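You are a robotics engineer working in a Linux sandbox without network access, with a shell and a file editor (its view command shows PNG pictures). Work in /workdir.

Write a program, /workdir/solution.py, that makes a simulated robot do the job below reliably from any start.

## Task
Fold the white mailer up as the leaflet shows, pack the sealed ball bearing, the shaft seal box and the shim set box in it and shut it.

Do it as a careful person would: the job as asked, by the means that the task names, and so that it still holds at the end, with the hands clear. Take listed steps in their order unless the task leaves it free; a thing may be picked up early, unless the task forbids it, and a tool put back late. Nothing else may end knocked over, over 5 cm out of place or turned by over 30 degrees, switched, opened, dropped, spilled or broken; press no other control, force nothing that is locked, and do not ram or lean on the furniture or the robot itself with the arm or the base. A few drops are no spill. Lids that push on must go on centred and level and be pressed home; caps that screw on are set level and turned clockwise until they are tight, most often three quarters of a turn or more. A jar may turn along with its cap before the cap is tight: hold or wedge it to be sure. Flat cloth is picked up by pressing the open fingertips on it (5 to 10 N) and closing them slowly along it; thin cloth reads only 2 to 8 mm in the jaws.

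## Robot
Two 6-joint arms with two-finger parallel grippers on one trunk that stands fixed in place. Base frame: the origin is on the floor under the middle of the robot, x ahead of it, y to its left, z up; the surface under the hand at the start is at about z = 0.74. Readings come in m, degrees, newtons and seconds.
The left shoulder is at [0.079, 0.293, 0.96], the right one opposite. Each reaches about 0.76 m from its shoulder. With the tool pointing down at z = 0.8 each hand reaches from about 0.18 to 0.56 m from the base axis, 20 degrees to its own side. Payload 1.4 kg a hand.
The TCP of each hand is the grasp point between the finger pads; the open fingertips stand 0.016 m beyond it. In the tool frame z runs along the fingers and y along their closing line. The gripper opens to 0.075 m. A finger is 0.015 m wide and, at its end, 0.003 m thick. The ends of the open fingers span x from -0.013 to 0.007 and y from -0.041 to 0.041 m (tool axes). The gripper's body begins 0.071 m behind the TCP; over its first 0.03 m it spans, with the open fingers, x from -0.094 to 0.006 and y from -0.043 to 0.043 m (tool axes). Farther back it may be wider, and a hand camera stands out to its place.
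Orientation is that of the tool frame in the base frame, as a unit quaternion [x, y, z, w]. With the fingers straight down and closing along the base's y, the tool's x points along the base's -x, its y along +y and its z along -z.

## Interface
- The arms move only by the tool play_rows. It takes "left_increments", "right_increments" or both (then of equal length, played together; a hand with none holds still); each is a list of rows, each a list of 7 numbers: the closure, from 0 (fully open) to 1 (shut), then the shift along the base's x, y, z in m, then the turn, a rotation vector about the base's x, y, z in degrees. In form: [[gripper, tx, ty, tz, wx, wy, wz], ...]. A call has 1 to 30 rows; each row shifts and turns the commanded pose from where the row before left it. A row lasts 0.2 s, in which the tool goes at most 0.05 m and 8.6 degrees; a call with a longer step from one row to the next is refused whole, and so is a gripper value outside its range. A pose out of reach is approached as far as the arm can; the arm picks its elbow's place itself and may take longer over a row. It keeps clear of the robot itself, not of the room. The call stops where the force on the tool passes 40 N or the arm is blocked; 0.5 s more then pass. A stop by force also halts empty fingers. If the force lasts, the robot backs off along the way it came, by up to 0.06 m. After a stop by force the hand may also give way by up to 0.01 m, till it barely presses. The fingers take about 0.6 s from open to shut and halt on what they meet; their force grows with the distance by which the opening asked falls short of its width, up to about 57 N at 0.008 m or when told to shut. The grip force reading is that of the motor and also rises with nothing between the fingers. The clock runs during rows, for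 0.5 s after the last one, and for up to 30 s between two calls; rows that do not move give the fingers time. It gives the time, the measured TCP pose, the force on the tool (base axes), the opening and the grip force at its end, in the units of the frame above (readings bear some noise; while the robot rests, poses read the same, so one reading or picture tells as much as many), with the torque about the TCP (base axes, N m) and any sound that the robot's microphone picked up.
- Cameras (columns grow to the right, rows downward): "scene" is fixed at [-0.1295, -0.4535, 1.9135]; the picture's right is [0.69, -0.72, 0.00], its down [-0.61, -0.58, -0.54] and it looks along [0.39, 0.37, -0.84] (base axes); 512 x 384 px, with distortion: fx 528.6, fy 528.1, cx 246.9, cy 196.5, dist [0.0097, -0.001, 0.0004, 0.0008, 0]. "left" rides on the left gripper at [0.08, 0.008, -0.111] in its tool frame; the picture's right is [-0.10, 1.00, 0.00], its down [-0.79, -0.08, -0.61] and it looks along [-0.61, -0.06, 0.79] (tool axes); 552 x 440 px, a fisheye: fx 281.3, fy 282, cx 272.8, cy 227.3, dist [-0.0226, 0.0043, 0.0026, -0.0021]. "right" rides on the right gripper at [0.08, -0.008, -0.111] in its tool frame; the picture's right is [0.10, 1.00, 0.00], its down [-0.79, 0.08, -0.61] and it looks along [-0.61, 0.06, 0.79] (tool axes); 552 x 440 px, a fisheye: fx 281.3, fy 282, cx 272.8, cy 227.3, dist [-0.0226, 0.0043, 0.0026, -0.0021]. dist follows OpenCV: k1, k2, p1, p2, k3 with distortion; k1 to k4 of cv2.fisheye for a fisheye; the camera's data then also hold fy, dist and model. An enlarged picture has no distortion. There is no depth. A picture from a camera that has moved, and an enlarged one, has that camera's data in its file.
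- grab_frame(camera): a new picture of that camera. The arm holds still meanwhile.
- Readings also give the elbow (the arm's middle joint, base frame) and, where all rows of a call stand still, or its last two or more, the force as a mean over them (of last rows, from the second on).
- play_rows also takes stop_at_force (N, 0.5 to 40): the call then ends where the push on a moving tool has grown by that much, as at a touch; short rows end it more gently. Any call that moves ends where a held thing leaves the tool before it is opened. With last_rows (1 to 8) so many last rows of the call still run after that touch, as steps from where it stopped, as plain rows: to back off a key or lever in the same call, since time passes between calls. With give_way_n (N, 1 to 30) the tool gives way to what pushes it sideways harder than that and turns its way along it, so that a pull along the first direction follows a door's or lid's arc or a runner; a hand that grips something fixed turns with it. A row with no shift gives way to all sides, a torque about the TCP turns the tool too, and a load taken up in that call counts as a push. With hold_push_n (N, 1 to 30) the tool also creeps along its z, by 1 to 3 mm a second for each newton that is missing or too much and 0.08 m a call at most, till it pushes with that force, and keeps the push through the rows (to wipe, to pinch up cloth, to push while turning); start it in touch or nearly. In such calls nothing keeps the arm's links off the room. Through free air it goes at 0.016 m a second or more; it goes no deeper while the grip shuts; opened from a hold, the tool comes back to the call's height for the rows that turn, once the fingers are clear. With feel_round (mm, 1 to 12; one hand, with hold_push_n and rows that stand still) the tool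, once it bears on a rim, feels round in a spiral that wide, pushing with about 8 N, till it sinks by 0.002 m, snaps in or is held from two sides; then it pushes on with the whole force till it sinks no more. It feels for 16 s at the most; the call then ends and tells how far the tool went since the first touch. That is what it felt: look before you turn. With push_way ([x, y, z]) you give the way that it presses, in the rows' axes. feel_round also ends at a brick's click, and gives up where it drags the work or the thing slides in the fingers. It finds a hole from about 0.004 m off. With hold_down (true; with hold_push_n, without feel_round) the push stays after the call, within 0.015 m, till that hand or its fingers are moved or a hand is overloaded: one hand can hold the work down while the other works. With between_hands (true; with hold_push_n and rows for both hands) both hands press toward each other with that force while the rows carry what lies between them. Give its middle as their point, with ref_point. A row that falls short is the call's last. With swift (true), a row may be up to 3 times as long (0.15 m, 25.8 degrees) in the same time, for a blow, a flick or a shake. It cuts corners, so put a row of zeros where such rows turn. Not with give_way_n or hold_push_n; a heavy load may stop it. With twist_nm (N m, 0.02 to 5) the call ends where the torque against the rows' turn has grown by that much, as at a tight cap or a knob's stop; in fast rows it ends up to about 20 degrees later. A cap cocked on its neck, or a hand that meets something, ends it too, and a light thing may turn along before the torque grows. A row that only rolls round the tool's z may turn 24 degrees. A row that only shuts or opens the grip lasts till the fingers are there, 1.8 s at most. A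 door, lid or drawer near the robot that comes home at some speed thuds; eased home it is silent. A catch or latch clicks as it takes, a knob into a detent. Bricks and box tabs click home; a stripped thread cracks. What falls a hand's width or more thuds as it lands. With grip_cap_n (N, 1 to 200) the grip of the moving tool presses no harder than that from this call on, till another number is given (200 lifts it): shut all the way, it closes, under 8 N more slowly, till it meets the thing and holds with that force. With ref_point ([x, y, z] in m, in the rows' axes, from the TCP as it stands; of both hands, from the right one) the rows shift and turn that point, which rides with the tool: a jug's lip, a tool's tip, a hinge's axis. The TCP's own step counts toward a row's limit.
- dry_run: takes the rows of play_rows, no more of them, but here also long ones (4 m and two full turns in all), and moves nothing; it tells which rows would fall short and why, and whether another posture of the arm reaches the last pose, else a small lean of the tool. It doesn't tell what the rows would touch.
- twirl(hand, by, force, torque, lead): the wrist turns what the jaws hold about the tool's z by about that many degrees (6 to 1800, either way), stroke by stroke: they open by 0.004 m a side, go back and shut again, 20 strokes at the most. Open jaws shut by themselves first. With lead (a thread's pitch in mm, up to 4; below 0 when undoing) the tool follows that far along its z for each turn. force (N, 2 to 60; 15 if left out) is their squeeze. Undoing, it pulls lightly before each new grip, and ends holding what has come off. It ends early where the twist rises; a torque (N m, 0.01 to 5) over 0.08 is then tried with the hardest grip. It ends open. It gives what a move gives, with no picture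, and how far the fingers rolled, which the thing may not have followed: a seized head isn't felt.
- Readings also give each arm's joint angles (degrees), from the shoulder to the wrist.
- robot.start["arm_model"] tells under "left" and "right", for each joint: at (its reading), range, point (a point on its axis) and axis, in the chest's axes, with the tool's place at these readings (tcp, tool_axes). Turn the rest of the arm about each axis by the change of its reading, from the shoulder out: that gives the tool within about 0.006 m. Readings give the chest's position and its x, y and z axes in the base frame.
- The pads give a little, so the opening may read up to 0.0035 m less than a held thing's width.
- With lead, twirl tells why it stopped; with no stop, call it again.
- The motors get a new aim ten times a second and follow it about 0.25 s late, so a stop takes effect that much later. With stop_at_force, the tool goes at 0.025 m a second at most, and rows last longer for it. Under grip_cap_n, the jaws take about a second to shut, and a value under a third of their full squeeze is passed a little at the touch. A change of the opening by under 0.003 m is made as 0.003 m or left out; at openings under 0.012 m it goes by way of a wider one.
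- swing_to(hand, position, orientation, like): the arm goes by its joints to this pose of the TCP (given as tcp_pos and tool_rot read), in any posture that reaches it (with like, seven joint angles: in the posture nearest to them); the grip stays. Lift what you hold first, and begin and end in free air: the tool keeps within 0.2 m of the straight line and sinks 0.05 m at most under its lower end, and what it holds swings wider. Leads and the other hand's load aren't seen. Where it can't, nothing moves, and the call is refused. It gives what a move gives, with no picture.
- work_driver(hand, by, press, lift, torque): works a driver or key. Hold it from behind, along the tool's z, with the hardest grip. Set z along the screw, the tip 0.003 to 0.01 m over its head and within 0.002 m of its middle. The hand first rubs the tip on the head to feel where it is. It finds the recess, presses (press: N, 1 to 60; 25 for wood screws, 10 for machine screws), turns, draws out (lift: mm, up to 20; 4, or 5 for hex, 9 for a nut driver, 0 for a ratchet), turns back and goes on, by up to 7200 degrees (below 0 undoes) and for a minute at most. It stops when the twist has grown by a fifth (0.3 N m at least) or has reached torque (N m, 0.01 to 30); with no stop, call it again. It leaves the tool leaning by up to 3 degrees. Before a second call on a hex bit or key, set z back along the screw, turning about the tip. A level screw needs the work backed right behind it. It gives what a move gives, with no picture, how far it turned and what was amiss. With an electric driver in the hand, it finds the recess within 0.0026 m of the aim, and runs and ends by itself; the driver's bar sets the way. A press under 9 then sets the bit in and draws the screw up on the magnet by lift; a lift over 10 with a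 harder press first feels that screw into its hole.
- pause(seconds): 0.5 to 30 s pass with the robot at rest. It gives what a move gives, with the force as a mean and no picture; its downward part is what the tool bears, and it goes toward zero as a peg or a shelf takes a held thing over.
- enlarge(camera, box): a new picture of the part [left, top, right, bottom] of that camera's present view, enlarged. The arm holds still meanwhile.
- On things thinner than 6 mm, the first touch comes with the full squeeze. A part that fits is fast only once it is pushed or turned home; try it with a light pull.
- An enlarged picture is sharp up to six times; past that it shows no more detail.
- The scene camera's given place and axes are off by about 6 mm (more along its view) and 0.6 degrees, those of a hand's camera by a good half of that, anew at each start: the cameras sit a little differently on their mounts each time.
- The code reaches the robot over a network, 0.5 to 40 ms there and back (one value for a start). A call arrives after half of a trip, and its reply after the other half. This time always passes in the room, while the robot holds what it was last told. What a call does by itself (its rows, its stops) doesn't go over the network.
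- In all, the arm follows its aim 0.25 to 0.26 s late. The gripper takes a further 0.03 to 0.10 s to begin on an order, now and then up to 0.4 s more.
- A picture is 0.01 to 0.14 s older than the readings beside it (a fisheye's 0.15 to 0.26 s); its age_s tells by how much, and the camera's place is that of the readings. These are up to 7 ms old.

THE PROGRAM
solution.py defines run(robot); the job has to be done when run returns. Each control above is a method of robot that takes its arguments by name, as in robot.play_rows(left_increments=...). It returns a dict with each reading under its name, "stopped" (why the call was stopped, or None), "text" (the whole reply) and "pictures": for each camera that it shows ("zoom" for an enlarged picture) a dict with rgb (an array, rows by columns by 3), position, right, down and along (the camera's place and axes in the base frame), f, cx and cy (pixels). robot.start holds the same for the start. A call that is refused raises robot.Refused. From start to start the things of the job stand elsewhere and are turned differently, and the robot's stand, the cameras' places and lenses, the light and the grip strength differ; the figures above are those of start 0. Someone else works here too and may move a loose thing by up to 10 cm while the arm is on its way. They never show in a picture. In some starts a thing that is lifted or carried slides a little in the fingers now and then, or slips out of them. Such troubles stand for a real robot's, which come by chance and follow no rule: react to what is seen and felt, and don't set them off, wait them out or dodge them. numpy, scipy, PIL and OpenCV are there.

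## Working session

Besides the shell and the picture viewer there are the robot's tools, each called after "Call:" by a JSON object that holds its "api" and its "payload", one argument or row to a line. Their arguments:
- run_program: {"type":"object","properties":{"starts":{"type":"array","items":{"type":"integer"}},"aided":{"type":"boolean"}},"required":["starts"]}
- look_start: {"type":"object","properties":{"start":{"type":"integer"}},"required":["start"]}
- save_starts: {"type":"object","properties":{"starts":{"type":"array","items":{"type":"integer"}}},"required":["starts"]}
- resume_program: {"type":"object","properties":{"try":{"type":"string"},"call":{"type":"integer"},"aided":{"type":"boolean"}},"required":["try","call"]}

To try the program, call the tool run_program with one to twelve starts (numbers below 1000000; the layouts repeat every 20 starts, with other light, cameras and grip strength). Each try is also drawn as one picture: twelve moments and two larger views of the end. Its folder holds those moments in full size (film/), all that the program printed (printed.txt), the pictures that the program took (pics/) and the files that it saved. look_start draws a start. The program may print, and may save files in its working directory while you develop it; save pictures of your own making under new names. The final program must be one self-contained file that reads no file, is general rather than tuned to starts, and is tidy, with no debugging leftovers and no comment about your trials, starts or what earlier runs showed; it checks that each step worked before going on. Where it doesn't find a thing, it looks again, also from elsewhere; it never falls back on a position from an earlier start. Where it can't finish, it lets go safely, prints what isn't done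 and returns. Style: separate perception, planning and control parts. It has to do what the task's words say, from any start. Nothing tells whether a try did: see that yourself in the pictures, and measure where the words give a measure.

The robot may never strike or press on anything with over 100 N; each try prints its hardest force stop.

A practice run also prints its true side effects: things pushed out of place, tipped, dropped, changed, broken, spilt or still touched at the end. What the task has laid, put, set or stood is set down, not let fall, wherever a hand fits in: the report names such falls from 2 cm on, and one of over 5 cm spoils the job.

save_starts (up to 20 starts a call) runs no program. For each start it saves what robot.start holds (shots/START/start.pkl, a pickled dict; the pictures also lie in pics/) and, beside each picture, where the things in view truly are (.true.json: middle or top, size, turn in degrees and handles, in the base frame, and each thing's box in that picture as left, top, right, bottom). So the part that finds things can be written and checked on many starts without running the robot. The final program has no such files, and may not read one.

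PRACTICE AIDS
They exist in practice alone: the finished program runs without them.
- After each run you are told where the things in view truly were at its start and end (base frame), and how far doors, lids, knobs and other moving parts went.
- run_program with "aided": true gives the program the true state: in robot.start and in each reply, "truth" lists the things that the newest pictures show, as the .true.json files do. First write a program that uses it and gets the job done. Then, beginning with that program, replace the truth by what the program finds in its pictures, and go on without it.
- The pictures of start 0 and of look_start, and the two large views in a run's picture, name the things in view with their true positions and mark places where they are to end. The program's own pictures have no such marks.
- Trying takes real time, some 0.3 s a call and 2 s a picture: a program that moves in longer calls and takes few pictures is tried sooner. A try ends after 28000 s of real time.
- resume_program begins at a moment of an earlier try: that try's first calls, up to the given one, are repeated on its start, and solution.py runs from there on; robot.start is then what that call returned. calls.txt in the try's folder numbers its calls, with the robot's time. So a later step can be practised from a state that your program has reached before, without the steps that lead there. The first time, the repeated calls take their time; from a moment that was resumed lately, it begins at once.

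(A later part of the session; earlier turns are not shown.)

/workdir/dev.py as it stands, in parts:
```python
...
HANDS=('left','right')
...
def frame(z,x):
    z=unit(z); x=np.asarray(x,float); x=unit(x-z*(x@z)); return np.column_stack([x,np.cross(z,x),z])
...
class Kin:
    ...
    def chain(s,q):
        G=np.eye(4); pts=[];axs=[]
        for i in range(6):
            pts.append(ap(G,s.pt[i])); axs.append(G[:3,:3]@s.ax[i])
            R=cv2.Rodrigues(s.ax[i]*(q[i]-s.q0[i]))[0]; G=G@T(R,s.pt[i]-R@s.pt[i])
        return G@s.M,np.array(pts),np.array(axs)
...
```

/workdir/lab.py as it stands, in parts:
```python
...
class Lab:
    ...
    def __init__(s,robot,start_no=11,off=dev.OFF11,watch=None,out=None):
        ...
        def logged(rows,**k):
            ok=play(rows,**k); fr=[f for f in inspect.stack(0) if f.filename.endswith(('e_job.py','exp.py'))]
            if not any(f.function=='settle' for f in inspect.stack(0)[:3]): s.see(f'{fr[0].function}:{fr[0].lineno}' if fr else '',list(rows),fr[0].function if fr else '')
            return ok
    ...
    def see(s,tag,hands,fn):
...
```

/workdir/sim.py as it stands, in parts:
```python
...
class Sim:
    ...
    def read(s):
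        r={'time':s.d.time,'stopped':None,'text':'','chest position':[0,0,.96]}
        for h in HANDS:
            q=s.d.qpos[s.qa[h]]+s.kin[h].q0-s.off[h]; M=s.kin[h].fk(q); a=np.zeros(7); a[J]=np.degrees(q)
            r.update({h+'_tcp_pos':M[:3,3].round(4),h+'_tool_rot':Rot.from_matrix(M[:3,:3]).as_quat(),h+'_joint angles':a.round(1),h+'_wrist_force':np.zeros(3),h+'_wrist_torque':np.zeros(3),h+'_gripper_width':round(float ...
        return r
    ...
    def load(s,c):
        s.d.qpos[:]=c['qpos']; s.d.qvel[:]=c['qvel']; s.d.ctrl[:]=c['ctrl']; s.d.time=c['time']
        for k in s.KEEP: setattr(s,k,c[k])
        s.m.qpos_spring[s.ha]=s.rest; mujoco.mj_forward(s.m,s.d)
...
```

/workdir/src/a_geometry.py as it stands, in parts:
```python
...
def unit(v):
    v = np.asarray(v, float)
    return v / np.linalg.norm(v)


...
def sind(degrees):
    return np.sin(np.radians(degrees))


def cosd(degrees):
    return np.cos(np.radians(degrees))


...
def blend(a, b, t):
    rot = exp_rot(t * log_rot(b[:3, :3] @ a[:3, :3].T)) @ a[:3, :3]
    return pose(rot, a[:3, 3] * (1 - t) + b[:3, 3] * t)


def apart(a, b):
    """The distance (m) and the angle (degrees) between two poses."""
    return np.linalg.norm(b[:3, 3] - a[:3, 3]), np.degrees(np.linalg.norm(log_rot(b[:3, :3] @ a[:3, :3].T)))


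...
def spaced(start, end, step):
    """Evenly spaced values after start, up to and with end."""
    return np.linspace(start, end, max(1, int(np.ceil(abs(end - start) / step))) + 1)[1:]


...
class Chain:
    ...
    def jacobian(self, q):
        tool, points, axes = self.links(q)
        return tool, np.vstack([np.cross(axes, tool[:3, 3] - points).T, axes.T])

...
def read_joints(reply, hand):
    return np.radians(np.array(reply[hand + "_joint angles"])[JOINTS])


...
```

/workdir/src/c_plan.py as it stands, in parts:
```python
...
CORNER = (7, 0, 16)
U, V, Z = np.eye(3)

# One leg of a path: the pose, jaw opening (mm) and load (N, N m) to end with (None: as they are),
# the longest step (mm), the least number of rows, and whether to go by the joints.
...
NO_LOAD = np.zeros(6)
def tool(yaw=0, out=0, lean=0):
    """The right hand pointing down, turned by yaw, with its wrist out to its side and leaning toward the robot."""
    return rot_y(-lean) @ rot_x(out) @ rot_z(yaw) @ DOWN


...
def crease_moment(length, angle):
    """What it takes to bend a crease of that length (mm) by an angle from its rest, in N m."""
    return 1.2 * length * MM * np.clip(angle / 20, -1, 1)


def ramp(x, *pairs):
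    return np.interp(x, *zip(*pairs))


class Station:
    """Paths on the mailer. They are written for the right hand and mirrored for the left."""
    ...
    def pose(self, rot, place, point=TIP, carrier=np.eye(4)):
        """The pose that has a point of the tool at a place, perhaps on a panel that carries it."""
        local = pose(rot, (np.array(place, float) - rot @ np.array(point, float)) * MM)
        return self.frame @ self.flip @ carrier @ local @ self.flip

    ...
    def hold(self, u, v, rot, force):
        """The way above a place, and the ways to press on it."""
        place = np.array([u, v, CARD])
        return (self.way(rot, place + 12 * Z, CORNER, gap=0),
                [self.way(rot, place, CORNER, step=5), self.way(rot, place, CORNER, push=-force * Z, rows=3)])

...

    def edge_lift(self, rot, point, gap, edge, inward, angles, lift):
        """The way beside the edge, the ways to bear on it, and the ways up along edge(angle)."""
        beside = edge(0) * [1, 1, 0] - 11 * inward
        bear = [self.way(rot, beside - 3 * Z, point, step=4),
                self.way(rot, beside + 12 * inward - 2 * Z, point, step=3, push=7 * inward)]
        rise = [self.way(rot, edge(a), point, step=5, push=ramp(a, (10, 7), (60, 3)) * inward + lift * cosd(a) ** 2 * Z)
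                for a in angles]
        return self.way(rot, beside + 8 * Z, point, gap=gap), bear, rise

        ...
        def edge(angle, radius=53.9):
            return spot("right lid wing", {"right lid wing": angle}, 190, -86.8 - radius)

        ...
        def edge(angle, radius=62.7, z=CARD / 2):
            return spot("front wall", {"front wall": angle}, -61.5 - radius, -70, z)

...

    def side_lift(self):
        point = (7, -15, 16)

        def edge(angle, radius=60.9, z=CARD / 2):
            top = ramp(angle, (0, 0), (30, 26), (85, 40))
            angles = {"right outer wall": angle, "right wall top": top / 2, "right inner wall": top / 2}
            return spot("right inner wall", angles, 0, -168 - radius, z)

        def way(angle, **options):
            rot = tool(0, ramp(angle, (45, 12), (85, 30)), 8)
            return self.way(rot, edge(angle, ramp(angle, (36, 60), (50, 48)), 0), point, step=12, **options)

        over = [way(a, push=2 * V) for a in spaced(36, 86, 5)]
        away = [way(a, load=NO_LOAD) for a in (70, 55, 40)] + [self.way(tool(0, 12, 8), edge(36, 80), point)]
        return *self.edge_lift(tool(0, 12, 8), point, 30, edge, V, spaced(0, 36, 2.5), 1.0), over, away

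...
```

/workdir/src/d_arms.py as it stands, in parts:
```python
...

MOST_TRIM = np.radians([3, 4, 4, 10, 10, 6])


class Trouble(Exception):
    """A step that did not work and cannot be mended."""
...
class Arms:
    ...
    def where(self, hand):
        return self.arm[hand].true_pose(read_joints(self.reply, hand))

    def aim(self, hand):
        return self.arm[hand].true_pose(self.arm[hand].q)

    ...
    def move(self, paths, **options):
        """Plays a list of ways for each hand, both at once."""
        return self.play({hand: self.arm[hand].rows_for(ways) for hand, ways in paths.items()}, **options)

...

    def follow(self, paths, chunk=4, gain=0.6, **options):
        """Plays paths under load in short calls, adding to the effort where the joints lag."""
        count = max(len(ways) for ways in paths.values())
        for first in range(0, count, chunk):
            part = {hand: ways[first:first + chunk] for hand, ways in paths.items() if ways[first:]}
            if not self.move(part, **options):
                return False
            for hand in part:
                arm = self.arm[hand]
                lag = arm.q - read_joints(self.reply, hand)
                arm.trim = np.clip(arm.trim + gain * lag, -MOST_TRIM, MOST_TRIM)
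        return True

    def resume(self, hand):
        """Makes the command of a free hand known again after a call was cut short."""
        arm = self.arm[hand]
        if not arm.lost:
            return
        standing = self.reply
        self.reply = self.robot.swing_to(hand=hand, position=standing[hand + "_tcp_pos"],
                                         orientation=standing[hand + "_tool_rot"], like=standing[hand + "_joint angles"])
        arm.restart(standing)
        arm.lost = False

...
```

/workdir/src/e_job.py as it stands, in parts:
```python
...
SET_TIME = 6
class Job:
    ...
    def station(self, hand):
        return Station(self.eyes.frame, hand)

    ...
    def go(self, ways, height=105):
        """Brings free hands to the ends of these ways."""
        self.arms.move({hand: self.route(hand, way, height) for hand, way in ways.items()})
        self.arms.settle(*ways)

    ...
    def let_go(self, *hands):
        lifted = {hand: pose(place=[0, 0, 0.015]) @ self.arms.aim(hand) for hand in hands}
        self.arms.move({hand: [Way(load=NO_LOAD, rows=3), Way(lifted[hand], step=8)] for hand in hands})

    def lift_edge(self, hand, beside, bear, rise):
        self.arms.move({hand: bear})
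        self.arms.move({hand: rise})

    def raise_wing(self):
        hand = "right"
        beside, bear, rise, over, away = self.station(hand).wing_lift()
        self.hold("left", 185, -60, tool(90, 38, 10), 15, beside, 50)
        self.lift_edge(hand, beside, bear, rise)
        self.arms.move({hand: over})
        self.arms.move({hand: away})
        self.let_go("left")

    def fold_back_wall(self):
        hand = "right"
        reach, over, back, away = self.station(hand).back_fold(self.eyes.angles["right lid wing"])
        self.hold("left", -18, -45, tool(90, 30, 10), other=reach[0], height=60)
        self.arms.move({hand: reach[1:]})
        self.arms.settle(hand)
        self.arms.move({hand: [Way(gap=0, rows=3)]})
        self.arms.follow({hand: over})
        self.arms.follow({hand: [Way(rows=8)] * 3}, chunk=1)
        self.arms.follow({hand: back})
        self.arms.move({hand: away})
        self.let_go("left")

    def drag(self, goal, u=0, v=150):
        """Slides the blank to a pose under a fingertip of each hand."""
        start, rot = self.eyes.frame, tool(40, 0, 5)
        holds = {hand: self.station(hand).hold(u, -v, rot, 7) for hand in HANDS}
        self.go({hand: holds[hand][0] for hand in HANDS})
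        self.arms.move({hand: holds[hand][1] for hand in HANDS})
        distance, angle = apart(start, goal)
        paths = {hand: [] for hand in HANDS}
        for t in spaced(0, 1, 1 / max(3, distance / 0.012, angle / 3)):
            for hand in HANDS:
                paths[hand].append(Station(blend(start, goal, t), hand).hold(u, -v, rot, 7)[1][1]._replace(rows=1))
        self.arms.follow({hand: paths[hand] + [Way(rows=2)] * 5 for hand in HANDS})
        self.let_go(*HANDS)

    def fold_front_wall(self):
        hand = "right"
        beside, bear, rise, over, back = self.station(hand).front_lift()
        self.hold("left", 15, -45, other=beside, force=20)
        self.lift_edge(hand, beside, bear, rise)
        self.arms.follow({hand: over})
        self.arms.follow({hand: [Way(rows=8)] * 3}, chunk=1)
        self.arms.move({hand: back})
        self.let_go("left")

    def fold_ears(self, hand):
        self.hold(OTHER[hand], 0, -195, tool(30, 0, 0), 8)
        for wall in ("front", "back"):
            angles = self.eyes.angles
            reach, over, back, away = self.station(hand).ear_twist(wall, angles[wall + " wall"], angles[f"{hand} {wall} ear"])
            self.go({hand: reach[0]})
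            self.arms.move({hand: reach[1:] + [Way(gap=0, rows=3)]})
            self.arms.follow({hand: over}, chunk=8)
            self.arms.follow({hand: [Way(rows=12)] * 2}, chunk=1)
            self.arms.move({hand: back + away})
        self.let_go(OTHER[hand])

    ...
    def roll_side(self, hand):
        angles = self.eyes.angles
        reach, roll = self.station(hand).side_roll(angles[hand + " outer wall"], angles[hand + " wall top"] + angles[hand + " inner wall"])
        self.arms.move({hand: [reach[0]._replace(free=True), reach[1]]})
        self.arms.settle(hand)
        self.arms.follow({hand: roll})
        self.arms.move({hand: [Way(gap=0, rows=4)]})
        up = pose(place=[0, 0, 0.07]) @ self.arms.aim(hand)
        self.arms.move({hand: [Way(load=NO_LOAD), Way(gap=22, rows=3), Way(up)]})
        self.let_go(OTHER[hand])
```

```bash
cd /workdir && python3 - <<'E'
import re
p='src/c_plan.py'; s=open(p).read()
a=s.index('    def edge_lift('); b=s.index('    def side_lift(')
s=s[:a]+'''    def edge_lift(self, rot, point, gap, edge, inward):
        """The way beside an edge of the flat blank, and the ways to bear on it."""
        beside = edge * [1, 1, 0] - 11 * inward
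        return (self.way(rot, beside + 8 * Z, point, gap=gap),
                [self.way(rot, beside - 3 * Z, point, step=4),
                 self.way(rot, beside + 12 * inward - 2 * Z, point, step=3, push=7 * inward)])

    def swing(self, rot, point, hinge, inward, angle, radius, lift=0, squeeze=0, **options):
        """The finger behind a panel: it lifts across the panel and squeezes toward its hinge (N)."""
        along, across = sind(angle) * Z - cosd(angle) * inward, cosd(angle) * Z + sind(angle) * inward
        place = np.array([*hinge, CARD / 2]) + radius * along - CARD / 2 * across
        return self.way(rot, place, point, **({"push": lift * across - squeeze * along} if lift else {}), **options)

    def wing_lift(self):
        rot, point, hinge, width = tool(0, 12, 20), (7, -15, 16), (190, -86.8), 53.9

        def way(angle, radius, *forces, **options):
            return self.swing(rot, point, hinge, V, angle, radius, *forces, **options)

        rise = [way(a, ramp(a, (30, width), (75, 42)), crease_moment(110, a) / 0.05, ramp(a, (15, 7), (60, 3), (85, 0)))
                for a in spaced(0, 105, 5)]
        away = [way(80, 44, load=NO_LOAD, rows=2), way(45, 50, step=15), way(35, 75)]
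        return *self.edge_lift(rot, point, 30, np.array([190, -86.8 - width, 0]), V), rise, away

    def front_lift(self):
        rot, point, hinge, width = tool(90, 35, 12), (7, 20, 16), (-61.5, -70), 62.7

        def way(angle, radius, *forces, **options):
            return self.swing(rot, point, hinge, U, angle, radius, *forces, **options)

        def up(angle):
            return way(angle, ramp(angle, (30, width), (75, 50)), crease_moment(190, angle) / 0.057,
                       ramp(angle, (15, 8), (60, 4), (85, 0)))

        back = [way(a, 50, ramp(a, (85, 0.1), (150, 4))) for a in spaced(152, 80, 9)]
        away = [way(70, 55, load=NO_LOAD, rows=2), way(70, 85)]
        return (*self.edge_lift(rot, point, 40, np.array([-61.5 - width, -70, 0]), U),
                [up(a) for a in spaced(0, 80, 5)], [up(a) for a in spaced(80, 152, 6)], back + away)

'''+s[b:]
s=s.replace('''        return *self.edge_lift(tool(0, 12, 8), point, 30, edge, V, spaced(0, 36, 2.5), 1.0), over, away''',
'''        rise = [self.way(tool(0, 12, 8), edge(a), point, push=ramp(a, (10, 7), (36, 4)) * V + 0.5 * Z)
                for a in spaced(0, 36, 2.5)]
        return *self.edge_lift(tool(0, 12, 8), point, 30, edge(0), V), rise, over, away''')
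open(p,'w').write(s)
p='src/e_job.py'; s=open(p).read()
s=s.replace('''        beside, bear, rise, over, away = self.station(hand).wing_lift()''','''        beside, bear, rise, away = self.station(hand).wing_lift()''')
s=s.replace('''        self.lift_edge(hand, beside, bear, rise)
        self.arms.move({hand: over})
        self.arms.move({hand: away})
        self.let_go("left")''','''        self.lift_edge(hand, beside, bear, rise)
        self.arms.move({hand: away})
        self.let_go("left")''')
open(p,'w').write(s)
E
python3 exp.py wing back -v 0,10
```

```text
-- wing
[1] go l(183,58,14) e(-2,3,-4) w-0 r(193,-141,9) e(-2,-3,-4) w30 box=331,-0,0,y0,t0 
[5] hold l(184,54,7) e(-0,-1,1) w-0  L|lm:15
[7] 45 r(194,-126,6) e(-1,-1,3) w30 box=331,0,0,y0,t0 L|lm:18 rm|tb:2 rW|rm:7
[9] 46 r(194,-60,59) e(-1,3,12) w30 RLW=102 L|lm:17 rW|rm:7
[11] 53 r(195,-136,49) e(1,-2,1) w30 RLW=50 L|lm:17 rW|rm:4
[12] let_go l(185,54,24) e(1,-2,2) w-0  L|lm:15
== wing done: call 12 t=19 RLW=50 box=331,0,0,y0,t0
-- back
[13] go l(-21,41,15) e(-3,1,-3) w-0 r(170,-135,72) e(0,-2,-1) w24  
[17] hold l(-19,40,6) e(-0,1,0) w-0  b|lm:18
[19] 60 r(169,-97,13) e(-1,1,-2) w24  b|lm:19
[23] 62 r(170,-97,14) e(-0,0,-0) w2  b|lm:26 rW|rp:57 rW|rm:57
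[25] 63 r(159,-99,49) e(-1,-0,0) w2 BW=20 RLW=43 box=331,-0,0,y0,t0 b|lm:27 rW|rp:57 rW|rm:59
[27] 63 r(138,-101,77) e(-1,-1,-1) w2 BW=40 L=-2 RLW=37 box=331,-1,0,y0,t0 b|lm:30 rW|rp:65 rW|rm:59
[29] 63 r(121,-104,90) e(-1,-3,-3) w2 BW=57 L=-17 RLW=35 box=330,-1,0,y-1,t0 b|lm:29 rW|rp:55 rW|rm:63
[31] 63 r(103,-105,98) e(2,-4,-3) w2 BW=71 L=-28 box=329,-2,0,y-2,t0 b|lm:32 rW|rp:54 rW|rm:61
[33] 63 r(85,-105,102) e(7,-4,-0) w2 BW=84 L=-39 box=328,-2,0,y-2,t0 b|lm:31 rW|rp:57 rW|rm:63
[35] 63 r(73,-105,103) e(15,-4,8) w2 BW=92 L=-43 box=327,-2,0,y-2,t0 b|lm:24 rW|rp:55 rW|rm:60
[37] 63 r(69,-105,105) e(28,-4,22) w2 BW=94 L=-41 RLW=33 b|lm:24 rW|rp:57 rW|rm:59
[39] 63 r(79,-105,106) e(48,-4,37) w2 BW=81 L=-22 b|lm:24 rW|rp:57 rW|rm:57
[41] 64 r(80,-104,106) e(49,-4,36) w2 L=-25 RLW=35 b|lm:24 rW|rp:56 rW|rm:59 WARN {'plank right'}
[43] 64 r(74,-104,105) e(43,-3,35) w2 BW=89 L=-35 b|lm:24 rW|rp:59 rW|rm:58 WARN {'plank right'}
[45] 64 r(21,-101,52) e(-10,-1,-17) w2 BW=163 LBE=-23 LLW=2 L=-126 RBE=-26 b|lm:31 rW|rp:66 rW|rm:68 lBE|lO:44 rBE|rO:36 B|lW:23 lBE|lW:6 WARN {'plank right'}
[47] 65 r(29,-104,68) e(-25,-3,-20) w1 BW=143 LBE=-9 L=-113 RBE=-9 box=320,-4,0,y-2,t0 b|lm:28 rW|rp:57 rW|rm:66 B|lW:20 lBE|lW:4 lBE|lO:38 rBE|rO:17 WARN {'plank right'}
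[49] 65 r(54,-101,81) e(-31,-0,-16) w2 BW=122 LBE=-7 L=-95 box=321,-4,0,y1,t0 b|lm:70 rW|rp:55 rW|rm:83
[51] 65 r(74,-98,88) e(-26,2,-8) w2 BW=106 L=-79 box=323,-3,0,y2,t0 b|lm:35 rW|rp:56 rW|rm:59
[53] 66 r(81,-157,130) e(0,-1,1) w34 BW=89 L=-69 RLW=47 box=323,-2,0,y2,t0 b|lm:26 rW|rp:57 rW|rm:58
[54] let_go l(-18,40,21) e(1,0,1) w-0  b|lm:19
== back done: call 54 t=56 BW=89 LBE=-7 L=-69 RBE=-8 RLW=47 box=323,-2,0,y2,t0
```

```bash
cd /workdir && python3 - <<'E'
p='src/d_arms.py'; s=open(p).read()
a=s.index('    def follow('); b=s.index('    def resume(')
s=s[:a]+'''    def follow(self, hand, ways, chunk=3, hold=0):
        """Plays a path against creases in short calls, and holds its end for some seconds.

        The joints' lag shows what share of the work the planned load fails to do; the load is scaled to match."""
        arm, effort, step = self.arm[hand], 1.0, None
        parts = [ways[i:i + chunk] for i in range(0, len(ways), chunk)]
        for part in parts + [[ways[-1]._replace(rows=7)]] * round(hold / 2):
            before = arm.q
            if not self.move({hand: [way._replace(load=way.load * effort) for way in part]}):
                return False
            step = arm.q - before if abs(arm.q - before).max() > 1e-3 else step
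            work = arm.chain.jacobian(arm.q)[1] @ step @ part[-1].load
            lag = arm.q - read_joints(self.reply, hand)
            effort = np.clip(effort + 0.7 * (STIFFNESS * lag) @ step / max(work, 1e-3), 0.5, 1.8)
        return True

'''+s[b:]
s=s.replace("MOST_TRIM = np.radians([3, 4, 4, 10, 10, 6])\n\n\n","\n")
open(p,'w').write(s)
p='src/e_job.py'; s=open(p).read()
s=s.replace('''        self.arms.follow({hand: over})
        self.arms.follow({hand: [Way(rows=8)] * 3}, chunk=1)
        self.arms.follow({hand: back})
        self.arms.move({hand: away})''','''        self.arms.follow(hand, over, hold=SET_TIME)
        self.arms.move({hand: back})
        self.arms.move({hand: away})''')
s=s.replace('''        self.arms.follow({hand: paths[hand] + [Way(rows=2)] * 5 for hand in HANDS})''','''        self.arms.move(paths)''')
s=s.replace('''        self.arms.follow({hand: over})
        self.arms.follow({hand: [Way(rows=8)] * 3}, chunk=1)''','''        self.arms.follow(hand, over, hold=SET_TIME)''')
s=s.replace('''            self.arms.follow({hand: over}, chunk=8)
            self.arms.follow({hand: [Way(rows=12)] * 2}, chunk=1)''','''            self.arms.follow(hand, over, 8, SET_TIME)''')
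s=s.replace("self.arms.follow({hand: roll})","self.arms.follow(hand, roll)")
open(p,'w').write(s)
p='lab.py'; s=open(p).read()
s=s.replace('''s.see(f'{fr[0].function}:{fr[0].lineno}' if fr else '',list(rows),fr[0].function if fr else '')''','''s.see(f'{fr[0].function}:{fr[0].lineno}'+''.join(f" x{f.frame.f_locals['effort']:.1f}" for f in inspect.stack(0) if f.function=='follow') if fr else '',list(rows),fr[0].function if fr else '')''')
open(p,'w').write(s)
E
python3 exp.py back -v 0,10
```

```text
-- back
[13] go l(-21,41,15) e(-3,1,-3) w-0 r(170,-135,72) e(0,-2,-1) w24  
[17] hold l(-19,40,6) e(-0,1,0) w-0  b|lm:18
[19] 60 r(169,-97,13) e(-1,1,-2) w24  b|lm:19
[23] 62 r(170,-97,14) e(-0,0,-0) w2  b|lm:22 rW|rp:56 rW|rm:58
[25] 63 x1.0 r(163,-99,40) e(-0,-0,-0) w2 BW=15 RLW=45 box=331,-0,0,y0,t0 b|lm:25 rW|rp:57 rW|rm:58
[27] 63 x0.7 r(149,-101,62) e(-1,-1,-2) w2 BW=28 RLW=40 b|lm:25 rW|rp:56 rW|rm:58
[29] 63 x0.6 r(136,-103,78) e(1,-2,-4) w2 BW=40 RLW=36 box=330,-1,0,y-1,t0 b|lm:25 rW|rp:56 rW|rm:59
[31] 63 x0.7 r(122,-105,88) e(1,-5,-5) w2 BW=53 L=-12 box=329,-1,0,y-2,t0 b|lm:24 rW|rp:55 rW|rm:60
[33] 63 x0.7 r(111,-108,93) e(5,-7,-7) w2 BW=59 L=-17 box=327,-2,0,y-3,t0 b|lm:28 rW|rp:55 rW|rm:60
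[35] 63 x0.7 r(100,-111,97) e(10,-10,-6) w2 BW=66 L=-22 box=325,-3,0,y-4,t0 b|lm:29 rW|rp:55 rW|rm:60
[37] 63 x0.6 r(91,-111,99) e(18,-11,-2) w2 BW=70 L=-24 box=324,-3,0,y-4,t0 b|lm:27 rW|rp:55 rW|rm:60
[39] 63 x0.7 r(85,-111,102) e(27,-10,7) w2 BW=74 b|lm:27 rW|rp:55 rW|rm:60
[41] 63 x0.9 r(83,-111,103) e(38,-10,16) w2 L=-19 b|lm:25 rW|rp:56 rW|rm:58
[43] 63 x1.3 r(87,-111,102) e(52,-10,28) w2 BW=66 L=-8 b|lm:24 rW|rp:56 rW|rm:59
[45] 63 x1.8 r(90,-112,99) e(59,-11,30) w2 BW=61 L=-1 b|lm:22 rW|rp:56 rW|rm:57 WARN {'plank right'}
[47] 63 x1.8 r(91,-112,98) e(60,-11,29) w2 box=324,-3,0,y-5,t0 b|lm:23 rW|rp:56 rW|rm:59 WARN {'plank right'}
[49] 63 x1.8 r(91,-112,98) e(60,-11,29) w2 BW=59 L=1 b|lm:22 rW|rp:56 rW|rm:59 WARN {'plank right'}
[51] 63 x1.8 r(91,-112,98) e(60,-11,28) w2  b|lm:25 rW|rp:56 rW|rm:59 WARN {'plank right'}
[53] 64 r(115,-112,85) e(14,-12,-11) w2 BW=55 L=-20 box=325,-4,0,y-4,t0 b|lm:41 rW|rp:64 rW|rm:61
[55] 65 r(81,-157,130) e(0,-1,1) w34 BW=34 L=-7 RLW=56 b|lm:24 rW|rp:56 rW|rm:59
[56] let_go l(-18,39,21) e(0,-0,1) w-0  b|lm:19
== back done: call 56 t=55 BW=34 L=-7 RLW=56 box=325,-4,0,y-4,t0
```

```bash
cd /workdir && python3 - <<'E'
p='src/d_arms.py'; s=open(p).read()
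a=s.index('    def follow('); b=s.index('    def resume(')
s=s[:a]+'''    def follow(self, hand, ways, chunk=3, hold=0):
        """Plays a path against creases in short calls, and holds its end for some seconds.

        The planned load is scaled up while the hand lags and down while it leads; far behind, the path waits."""
        effort, ahead = 1.0, None
        parts = [ways[i:i + chunk] for i in range(0, len(ways), chunk)]
        for part in parts + [[ways[-1]._replace(rows=7)]] * round(hold / 2):
            step = part[-1].pose[:3, 3] - (part[-2].pose if part[1:] else self.aim(hand))[:3, 3]
            ahead = unit(step) if np.linalg.norm(step) > 0.5 * MM else ahead
            for _ in range(5):
                if not self.move({hand: [way._replace(load=way.load * effort) for way in part]}):
                    return False
                lag = (self.aim(hand) - self.where(hand))[:3, 3] @ ahead / MM
                effort = np.clip(effort + 0.02 * lag, 0.5, 2.2)
                part = [part[-1]._replace(rows=2)]
                if lag < 9:
                    break
        return True

'''+s[b:]
open(p,'w').write(s)
E
python3 exp.py back -v 0,10 | cut -c1-200 | tail -n +6
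```

```text
[25] 63 x1.0 r(163,-99,40) e(-0,-0,-0) w2 BW=15 RLW=45 box=331,-0,0,y0,t0 b|lm:25 rW|rp:57 rW|rm:58
[27] 63 x1.0 r(149,-101,64) e(-1,-1,-0) w2 BW=30 RLW=40 b|lm:23 rW|rp:56 rW|rm:59
[29] 63 x1.0 r(134,-102,81) e(-1,-2,-2) w2 BW=43 L=-3 RLW=35 box=330,-0,0,y-1,t0 b|lm:26 rW|rp:56 rW|rm:59
[31] 63 x1.0 r(120,-105,90) e(-2,-4,-3) w2 BW=56 L=-16 box=329,-1,0,y-1,t0 b|lm:26 rW|rp:55 rW|rm:60
[33] 63 x1.0 r(106,-107,96) e(0,-6,-4) w2 BW=66 L=-25 box=328,-2,0,y-2,t0 b|lm:27 rW|rp:54 rW|rm:60
[35] 63 x1.0 r(93,-107,101) e(4,-6,-2) w2 BW=77 L=-34 box=327,-2,0,y-3,t0 b|lm:28 rW|rp:55 rW|rm:61
[37] 63 x1.1 r(80,-107,102) e(6,-6,1) w2 BW=87 L=-43 b|lm:27 rW|rp:55 rW|rm:59
[39] 63 x1.2 r(65,-106,101) e(7,-5,6) w2 BW=100 L=-55 b|lm:24 rW|rp:56 rW|rm:58
[41] 63 x1.4 r(32,-105,77) e(-13,-4,-9) w2 BW=140 LBE=-4 L=-101 RBE=-4 b|lm:22 rW|rp:58 rW|rm:58
[43] 63 x1.1 r(24,-104,70) e(-10,-3,-4) w2 BW=149 LBE=-13 L=-108 RBE=-13 b|lm:28 rW|rp:59 rW|rm:56 lBE|lO:20 rBE|rO:20
[45] 63 x0.9 r(22,-104,66) e(-9,-3,-3) w2 BW=152 LBE=-16 L=-111 RBE=-16 RLW=33 box=327,-1,0,y-3,t0 b|lm:18 rW|rp:59 rW|rm:55 lBE|lO:20 rBE|rO:20
[47] 63 x0.8 r(22,-104,67) e(-9,-3,-3) w2  b|lm:19 rW|rp:58 rW|rm:56 lBE|lO:20 rBE|rO:20
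[49] 63 x0.6 r(23,-104,68) e(-8,-3,-2) w2 box=327,-1,0,y-4,t0 b|lm:19 rW|rp:58 rW|rm:56 lBE|lO:15 rBE|rO:15
[51] 63 x0.5 r(24,-104,69) e(-7,-3,-1) w2 BW=150 L=-108 b|lm:19 rW|rp:58 rW|rm:56 lBE|lO:13 rBE|rO:13
[53] 64 r(98,-105,93) e(-2,-5,-2) w2 BW=82 LBE=-3 L=-53 RBE=-3 box=329,-0,0,y-3,t0 b|lm:25 rW|rp:58 rW|rm:58 lBE|lO:8 rBE|rO:8
[55] 65 r(81,-157,130) e(0,-1,1) w34 L=-59 RLW=47 b|lm:21 rW|rp:57 rW|rm:57
[56] let_go l(-17,41,21) e(1,1,1) w-0  b|lm:19
== back done: call 56 t=55 BW=82 LBE=-3 L=-59 RBE=-3 RLW=47 box=329,-0,0,y-3,t0
```

```bash
cd /workdir && python3 exp.py drag front -v 60,20 | cut -c1-220
```

```text
-- drag
[57] go l(3,148,13) e(-2,2,-2) w-0 r(2,-147,13) e(-3,-1,-2) w-0 BW=80 box=330,0,0,y-2,t0 
[62] 73 l(4,147,3) e(-0,1,-0) w-0 r(5,-147,3) e(-0,-1,-0) w-0 box=330,-0,0,y-2,t0 rW|r_palm:2 lO|lm:13 rO|rp:11
[64] 79 l(9,148,3) e(-24,0,-0) w-0 r(15,-146,3) e(-33,-2,-0) w-0 BW=72 L=-63 RLW=50 box=338,-0,0,y-1,t0 lO|lm:16 rO|rp:8 rW|r_palm:2 rO|rm:25
[65] let_go l(34,147,19) e(1,-1,1) w-0 r(46,-138,19) e(-2,6,1) w-0 BW=76 box=353,0,0,y1,t0 lO|lm:5 rW|r_palm:1 rO|rm:3
== drag done: call 65 t=66 BW=76 LBE=-3 L=-63 RBE=-3 RLW=51 box=353,0,0,y1,t0
-- front
[66] go l(12,41,15) e(-3,1,-3) w-0 r(-118,-66,14) e(-1,-1,-1) w40   WARN {'plank right'}
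[70] hold l(14,40,6) e(-1,-0,0) w-0  b|lp:12 b|lm:8
[72] 45 r(-115,-64,7) e(-11,1,2) w41  b|lp:13 b|lm:10 rp|tb:10 WARN {'plank right'}
[74] 46 r(-21,-59,75) e(32,6,17) w40  b|lp:13 b|lm:10
[76] 87 x1.0 r(-7,-61,73) e(30,4,15) w40  b|lp:13 b|lm:10
[78] 87 x0.5 r(-9,-65,59) e(13,0,5) w40  b|lp:13 b|lm:10
[80] 87 x0.5 r(-1,-67,47) e(8,-2,1) w40  b|lp:13 b|lm:10
[82] 87 x0.5 r(4,-69,31) e(3,-4,-2) w40  b|lp:13 b|lm:10
[84] 87 x0.5 r(4,-68,32) e(3,-3,-2) w40  b|lp:13 b|lm:10
[86] 87 x0.5 r(4,-68,32) e(3,-3,-2) w40  b|lp:13 b|lm:10
[88] 87 x0.5 r(4,-68,32) e(3,-3,-2) w40  b|lp:13 b|lm:10
[90] 88 r(-72,-65,89) e(1,0,1) w40  b|lp:13 b|lm:10
[91] let_go l(15,38,22) e(0,-1,2) w-0  b|lp:13 b|lm:9
== front done: call 91 t=95 BW=76 LBE=-3 L=-63 RBE=-3 RLW=51 box=353,0,0,y1,t0
```

```bash
cd /workdir && python3 - <<'E'
p='src/c_plan.py'; s=open(p).read()
s=s.replace('''        beside = edge * [1, 1, 0] - 11 * inward
        return (self.way(rot, beside + 8 * Z, point, gap=gap),
                [self.way(rot, beside - 3 * Z, point, step=4),
                 self.way(rot, beside + 12 * inward - 2 * Z, point, step=3, push=7 * inward)])''','''        edge = edge * [1, 1, 0]
        return (self.way(rot, edge - 8 * inward + 8 * Z, point, gap=gap),
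                [self.way(rot, edge - 8 * inward - 3 * Z, point, step=4),
                 self.way(rot, edge + inward - 3 * Z, point, rows=3, push=7 * inward),
                 self.way(rot, edge + inward + Z, point, rows=7)])''')
open(p,'w').write(s)
p='src/e_job.py'; s=open(p).read()
a=s.index('    def drag('); b=s.index('    def fold_front_wall(')
s=s[:a]+'''    def drag(self, goal, u=-10, v=140):
        """Slides the blank to a pose under a fingertip of each hand."""
        start, rot = self.eyes.frame, tool(-20, 0, 0)
        holds = {hand: self.station(hand).hold(u, -v, rot, 5) for hand in HANDS}
        self.go({hand: holds[hand][0] for hand in HANDS})
        self.arms.move({hand: holds[hand][1] for hand in HANDS})
        distance, angle = apart(start, goal)
        shares = spaced(0, 1, 1 / max(3, distance / 0.012, angle / 3))
        self.arms.move({hand: slide(hand, [blend(start, goal, t) for t in (0, *shares)], u, -v, rot, 5) for hand in HANDS})
        self.let_go(*HANDS)

'''+s[b:]
open(p,'w').write(s)
p='src/c_plan.py'; s=open(p).read()
s=s.rstrip('\n')+'''


def slide(hand, frames, u, v, rot, force):
    """The ways of a fingertip that presses on the blank and takes it through these frames."""
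    ways = [Station(frame, hand).hold(u, v, rot, force)[1][1]._replace(rows=1) for frame in frames]
    for before, way in zip(ways, ways[1:]):
        way.load[:3] += 0.55 * force * unit(way.pose[:3, 3] - before.pose[:3, 3] + 1e-6 * Z)
    return ways[1:] + [ways[-1]._replace(rows=3)]
'''
open(p,'w').write(s)
E
python3 exp.py drag front -v 60,20 | cut -c1-220
```

```text
-- drag
[57] go l(-6,143,12) e(-2,1,-2) w-0 r(-7,-143,12) e(-3,-0,-2) w-0  
[62] 73 l(-5,143,2) e(-0,0,-0) w-0 r(-5,-142,3) e(-0,-0,0) w-0  lO|lp:6 lO|lm:6 rO|rp:7 rO|rm:5
[64] 76 l(31,145,3) e(7,1,0) w-0 r(46,-141,3) e(7,-0,0) w-0 BW=80 L=-61 RLW=49 box=370,-0,0,y0,t0 lO|lm:1 rO|rp:2 lO|lp:4 rO|rm:4
[65] let_go l(26,146,18) e(2,3,1) w-0 r(41,-143,18) e(2,-2,1) w-0  lO|lp:3 rO|rm:3
== drag done: call 65 t=68 BW=80 LBE=-3 L=-61 RBE=-3 RLW=49 box=370,-0,0,y0,t0
-- front
[66] go l(12,40,15) e(-3,1,-3) w-0 r(-115,-66,14) e(-1,-1,-1) w40  
[70] hold l(14,39,6) e(-1,-0,0) w-0  b|lp:12 b|lm:8
[72] 45 r(-55,-47,38) e(49,18,29) w40  b|lp:14 b|lm:10 rp|tb:23
[74] 46 r(-21,-60,75) e(32,5,17) w40  b|lp:14 b|lm:10
[76] 84 x1.0 r(-7,-62,73) e(30,4,15) w40  b|lp:14 b|lm:10
[78] 84 x0.5 r(-10,-65,58) e(12,-0,4) w40  b|lp:14 b|lm:10
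[80] 84 x0.5 r(-1,-67,46) e(8,-2,1) w40  b|lp:14 b|lm:10
[82] 84 x0.5 r(3,-69,31) e(2,-4,-3) w40  b|lp:14 b|lm:10
[84] 84 x0.5 r(3,-69,31) e(2,-4,-3) w40  b|lp:14 b|lm:10
[86] 84 x0.5 r(3,-69,31) e(2,-4,-3) w40  b|lp:14 b|lm:10
[88] 84 x0.5 r(3,-69,31) e(2,-4,-3) w40  b|lp:14 b|lm:10
[90] 85 r(-72,-64,90) e(1,1,1) w40  b|lp:14 b|lm:10
[91] let_go l(15,38,23) e(0,-2,2) w-0  b|lp:13 b|lm:9
== front done: call 91 t=100 BW=80 LBE=-3 L=-61 RBE=-3 RLW=49 box=370,-0,0,y0,t0
```

```bash
cd /workdir && python3 - <<'E'
p='src/c_plan.py'; s=open(p).read()
s=s.replace('''                 self.way(rot, edge + inward - 3 * Z, point, rows=3, push=7 * inward),
                 self.way(rot, edge + inward + Z, point, rows=7)])''','''                 self.way(rot, edge + 8 * inward - 2 * Z, point, rows=2),
                 self.way(rot, edge + 10 * inward + Z, point, rows=5),
                 self.way(rot, edge, point, rows=4, push=7 * inward)])''')
s=s.replace('''        rot, point, hinge, width = tool(90, 35, 12), (7, 20, 16), (-61.5, -70), 62.7

        def way(angle, radius, *forces, **options):
            return self.swing(rot, point, hinge, U, angle, radius, *forces, **options)
''','''        hinge, width = (-61.5, -70), 62.7

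        def way(angle, radius, *forces, **options):
            rot, gap = tool(90, ramp(angle, (15, 8), (100, 35)), 10), ramp(angle, (60, 56), (120, 36))
            return self.swing(rot, (7, gap / 2, 16), hinge, U, angle, radius, *forces, gap=gap, **options)
''')
s=s.replace('''self.edge_lift(rot, point, 40, np.array([-61.5 - width, -70, 0]), U)''','''self.edge_lift(tool(90, 8, 10), (7, 28, 16), 56, np.array([-61.5 - width, -70, 0]), U)''')
s=s.replace("rot, point, hinge, width = tool(0, 12, 20), (7, -15, 16)","rot, point, hinge, width = tool(0, 10, 20), (7, -28, 16)").replace("self.edge_lift(rot, point, 30, np.array([190","self.edge_lift(rot, point, 56, np.array([190")
open(p,'w').write(s)
E
python3 exp.py front -v 60,20 | cut -c1-220
```

```text
-- front
[66] go l(12,40,15) e(-3,1,-3) w-0 r(-107,-66,12) e(-2,-2,-2) w56   WARN {'arms 30'}
[70] hold l(14,39,6) e(-1,-0,0) w-0  b|lp:12 b|lm:8 WARN {'arms 22'}
[72] 45 r(-95,-65,7) e(2,-1,2) w56 box=371,-0,0,y0,t0 b|lp:15 b|lm:11 rp|tb:6 F|rp:7 WARN {'arms 21'}
[74] 46 r(-17,-59,72) e(31,6,15) w49 FW=18 box=377,-3,0,y4,t0 b|lp:15 b|lm:19 F|rp:7 WARN {'arms 26'}
[76] 84 x1.0 r(-4,-62,72) e(31,3,14) w43  b|lp:6 b|lm:18
[78] 84 x0.5 r(-5,-62,61) e(18,3,7) w37  b|lp:5 b|lm:18
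[80] 84 x0.5 r(3,-64,48) e(13,1,3) w36  b|lp:5 b|lm:18
[82] 84 x0.5 r(4,-67,31) e(5,-2,-1) w36  b|lp:6 b|lm:18
[84] 84 x0.5 r(4,-67,31) e(5,-2,-1) w36  b|lp:6 b|lm:18
[86] 84 x0.5 r(4,-67,31) e(5,-2,-1) w36  b|lp:6 b|lm:18
[88] 84 x0.5 r(4,-67,31) e(5,-2,-1) w36  b|lp:6 b|lm:18
[90] 85 r(-66,-64,89) e(1,1,1) w53  b|lp:6 b|lm:18
[91] let_go l(16,38,23) e(1,-2,2) w-0  b|lp:5 b|lm:17
== front done: call 91 t=100 BW=80 FW=18 LBE=-3 L=-61 RBE=-3 RLW=49 box=377,-3,0,y4,t0
```

```bash
cd /workdir && python3 - <<'E'
p='src/c_plan.py'; s=open(p).read()
s=s.replace("self.way(rot, edge, point, rows=4, push=7 * inward)","self.way(rot, edge, point, rows=4, push=SQUEEZE * inward)")
s=s.replace("ramp(angle, (15, 8), (60, 4), (85, 0)))","ramp(angle, (15, SQUEEZE), (60, 3), (85, 0)))").replace("ramp(a, (15, 7), (60, 3), (85, 0))","ramp(a, (15, SQUEEZE), (60, 3), (85, 0))")
s=s.replace("U, V, Z = np.eye(3)\n","U, V, Z = np.eye(3)\nSQUEEZE = 5.0\n")
open(p,'w').write(s)
p='src/e_job.py'; s=open(p).read()
s=s.replace('''        self.arms.move({hand: rise})
''','''        for i in range(0,len(rise),2): self.arms.move({hand: rise[i:i+2]})
''')
s=s.replace('self.hold("left", 15, -45, other=beside, force=20)','self.hold("left", 15, -50, other=beside, force=23)')
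open(p,'w').write(s)
E
python3 exp.py front -v 90,5 | cut -c1-220 | head -16
```

```text
-- front
[66] go l(13,46,15) e(-2,1,-3) w-0 r(-107,-66,12) e(-2,-2,-2) w56   WARN {'arms 29'}
[70] hold l(14,45,6) e(-1,0,0) w-0  b|lp:14 b|lm:9 WARN {'arms 24'}
[72] 45 r(-96,-64,7) e(1,0,2) w56  b|lp:15 b|lm:11 rp|tb:6 F|rp:5 WARN {'arms 26'}
[74] 46 r(-96,-65,17) e(1,-1,1) w56 FW=9 b|lp:14 b|lm:11 F|rp:5
[76] 46 r(-90,-67,29) e(3,-3,1) w56 FW=20 box=371,-1,0,y1,t0 b|lp:17 b|lm:15 F|rp:5
[78] 46 r(-86,-67,38) e(3,-3,1) w56 FW=29 box=372,-1,0,y1,t0 b|lp:16 b|lm:14 F|rp:4
[80] 46 r(-81,-67,45) e(0,-3,-0) w56 FW=36 b|lp:16 b|lm:15 F|rp:4
[82] 46 r(-76,-68,50) e(-4,-3,-1) w56 FW=41 b|lp:15 b|lm:16 F|rp:5
[84] 46 r(-73,-68,51) e(-11,-4,-3) w56 FW=44 box=373,-1,0,y2,t0 b|lp:14 b|lm:17 F|rp:6
[86] 46 r(-28,-57,69) e(27,8,13) w53 FW=20 b|lp:13 b|lm:15 F|rp:6
[88] 46 r(-15,-57,74) e(33,7,16) w49  b|lp:12 b|lm:14
[90] 84 x1.0 r(-4,-62,72) e(31,3,14) w43  b|lp:12 b|lm:14
[92] 84 x0.5 r(-5,-62,61) e(18,3,7) w37  b|lp:12 b|lm:14
[94] 84 x0.5 r(3,-64,48) e(13,1,3) w36  b|lp:12 b|lm:14
[96] 84 x0.5 r(4,-67,31) e(5,-2,-1) w36  b|lp:12 b|lm:14
```

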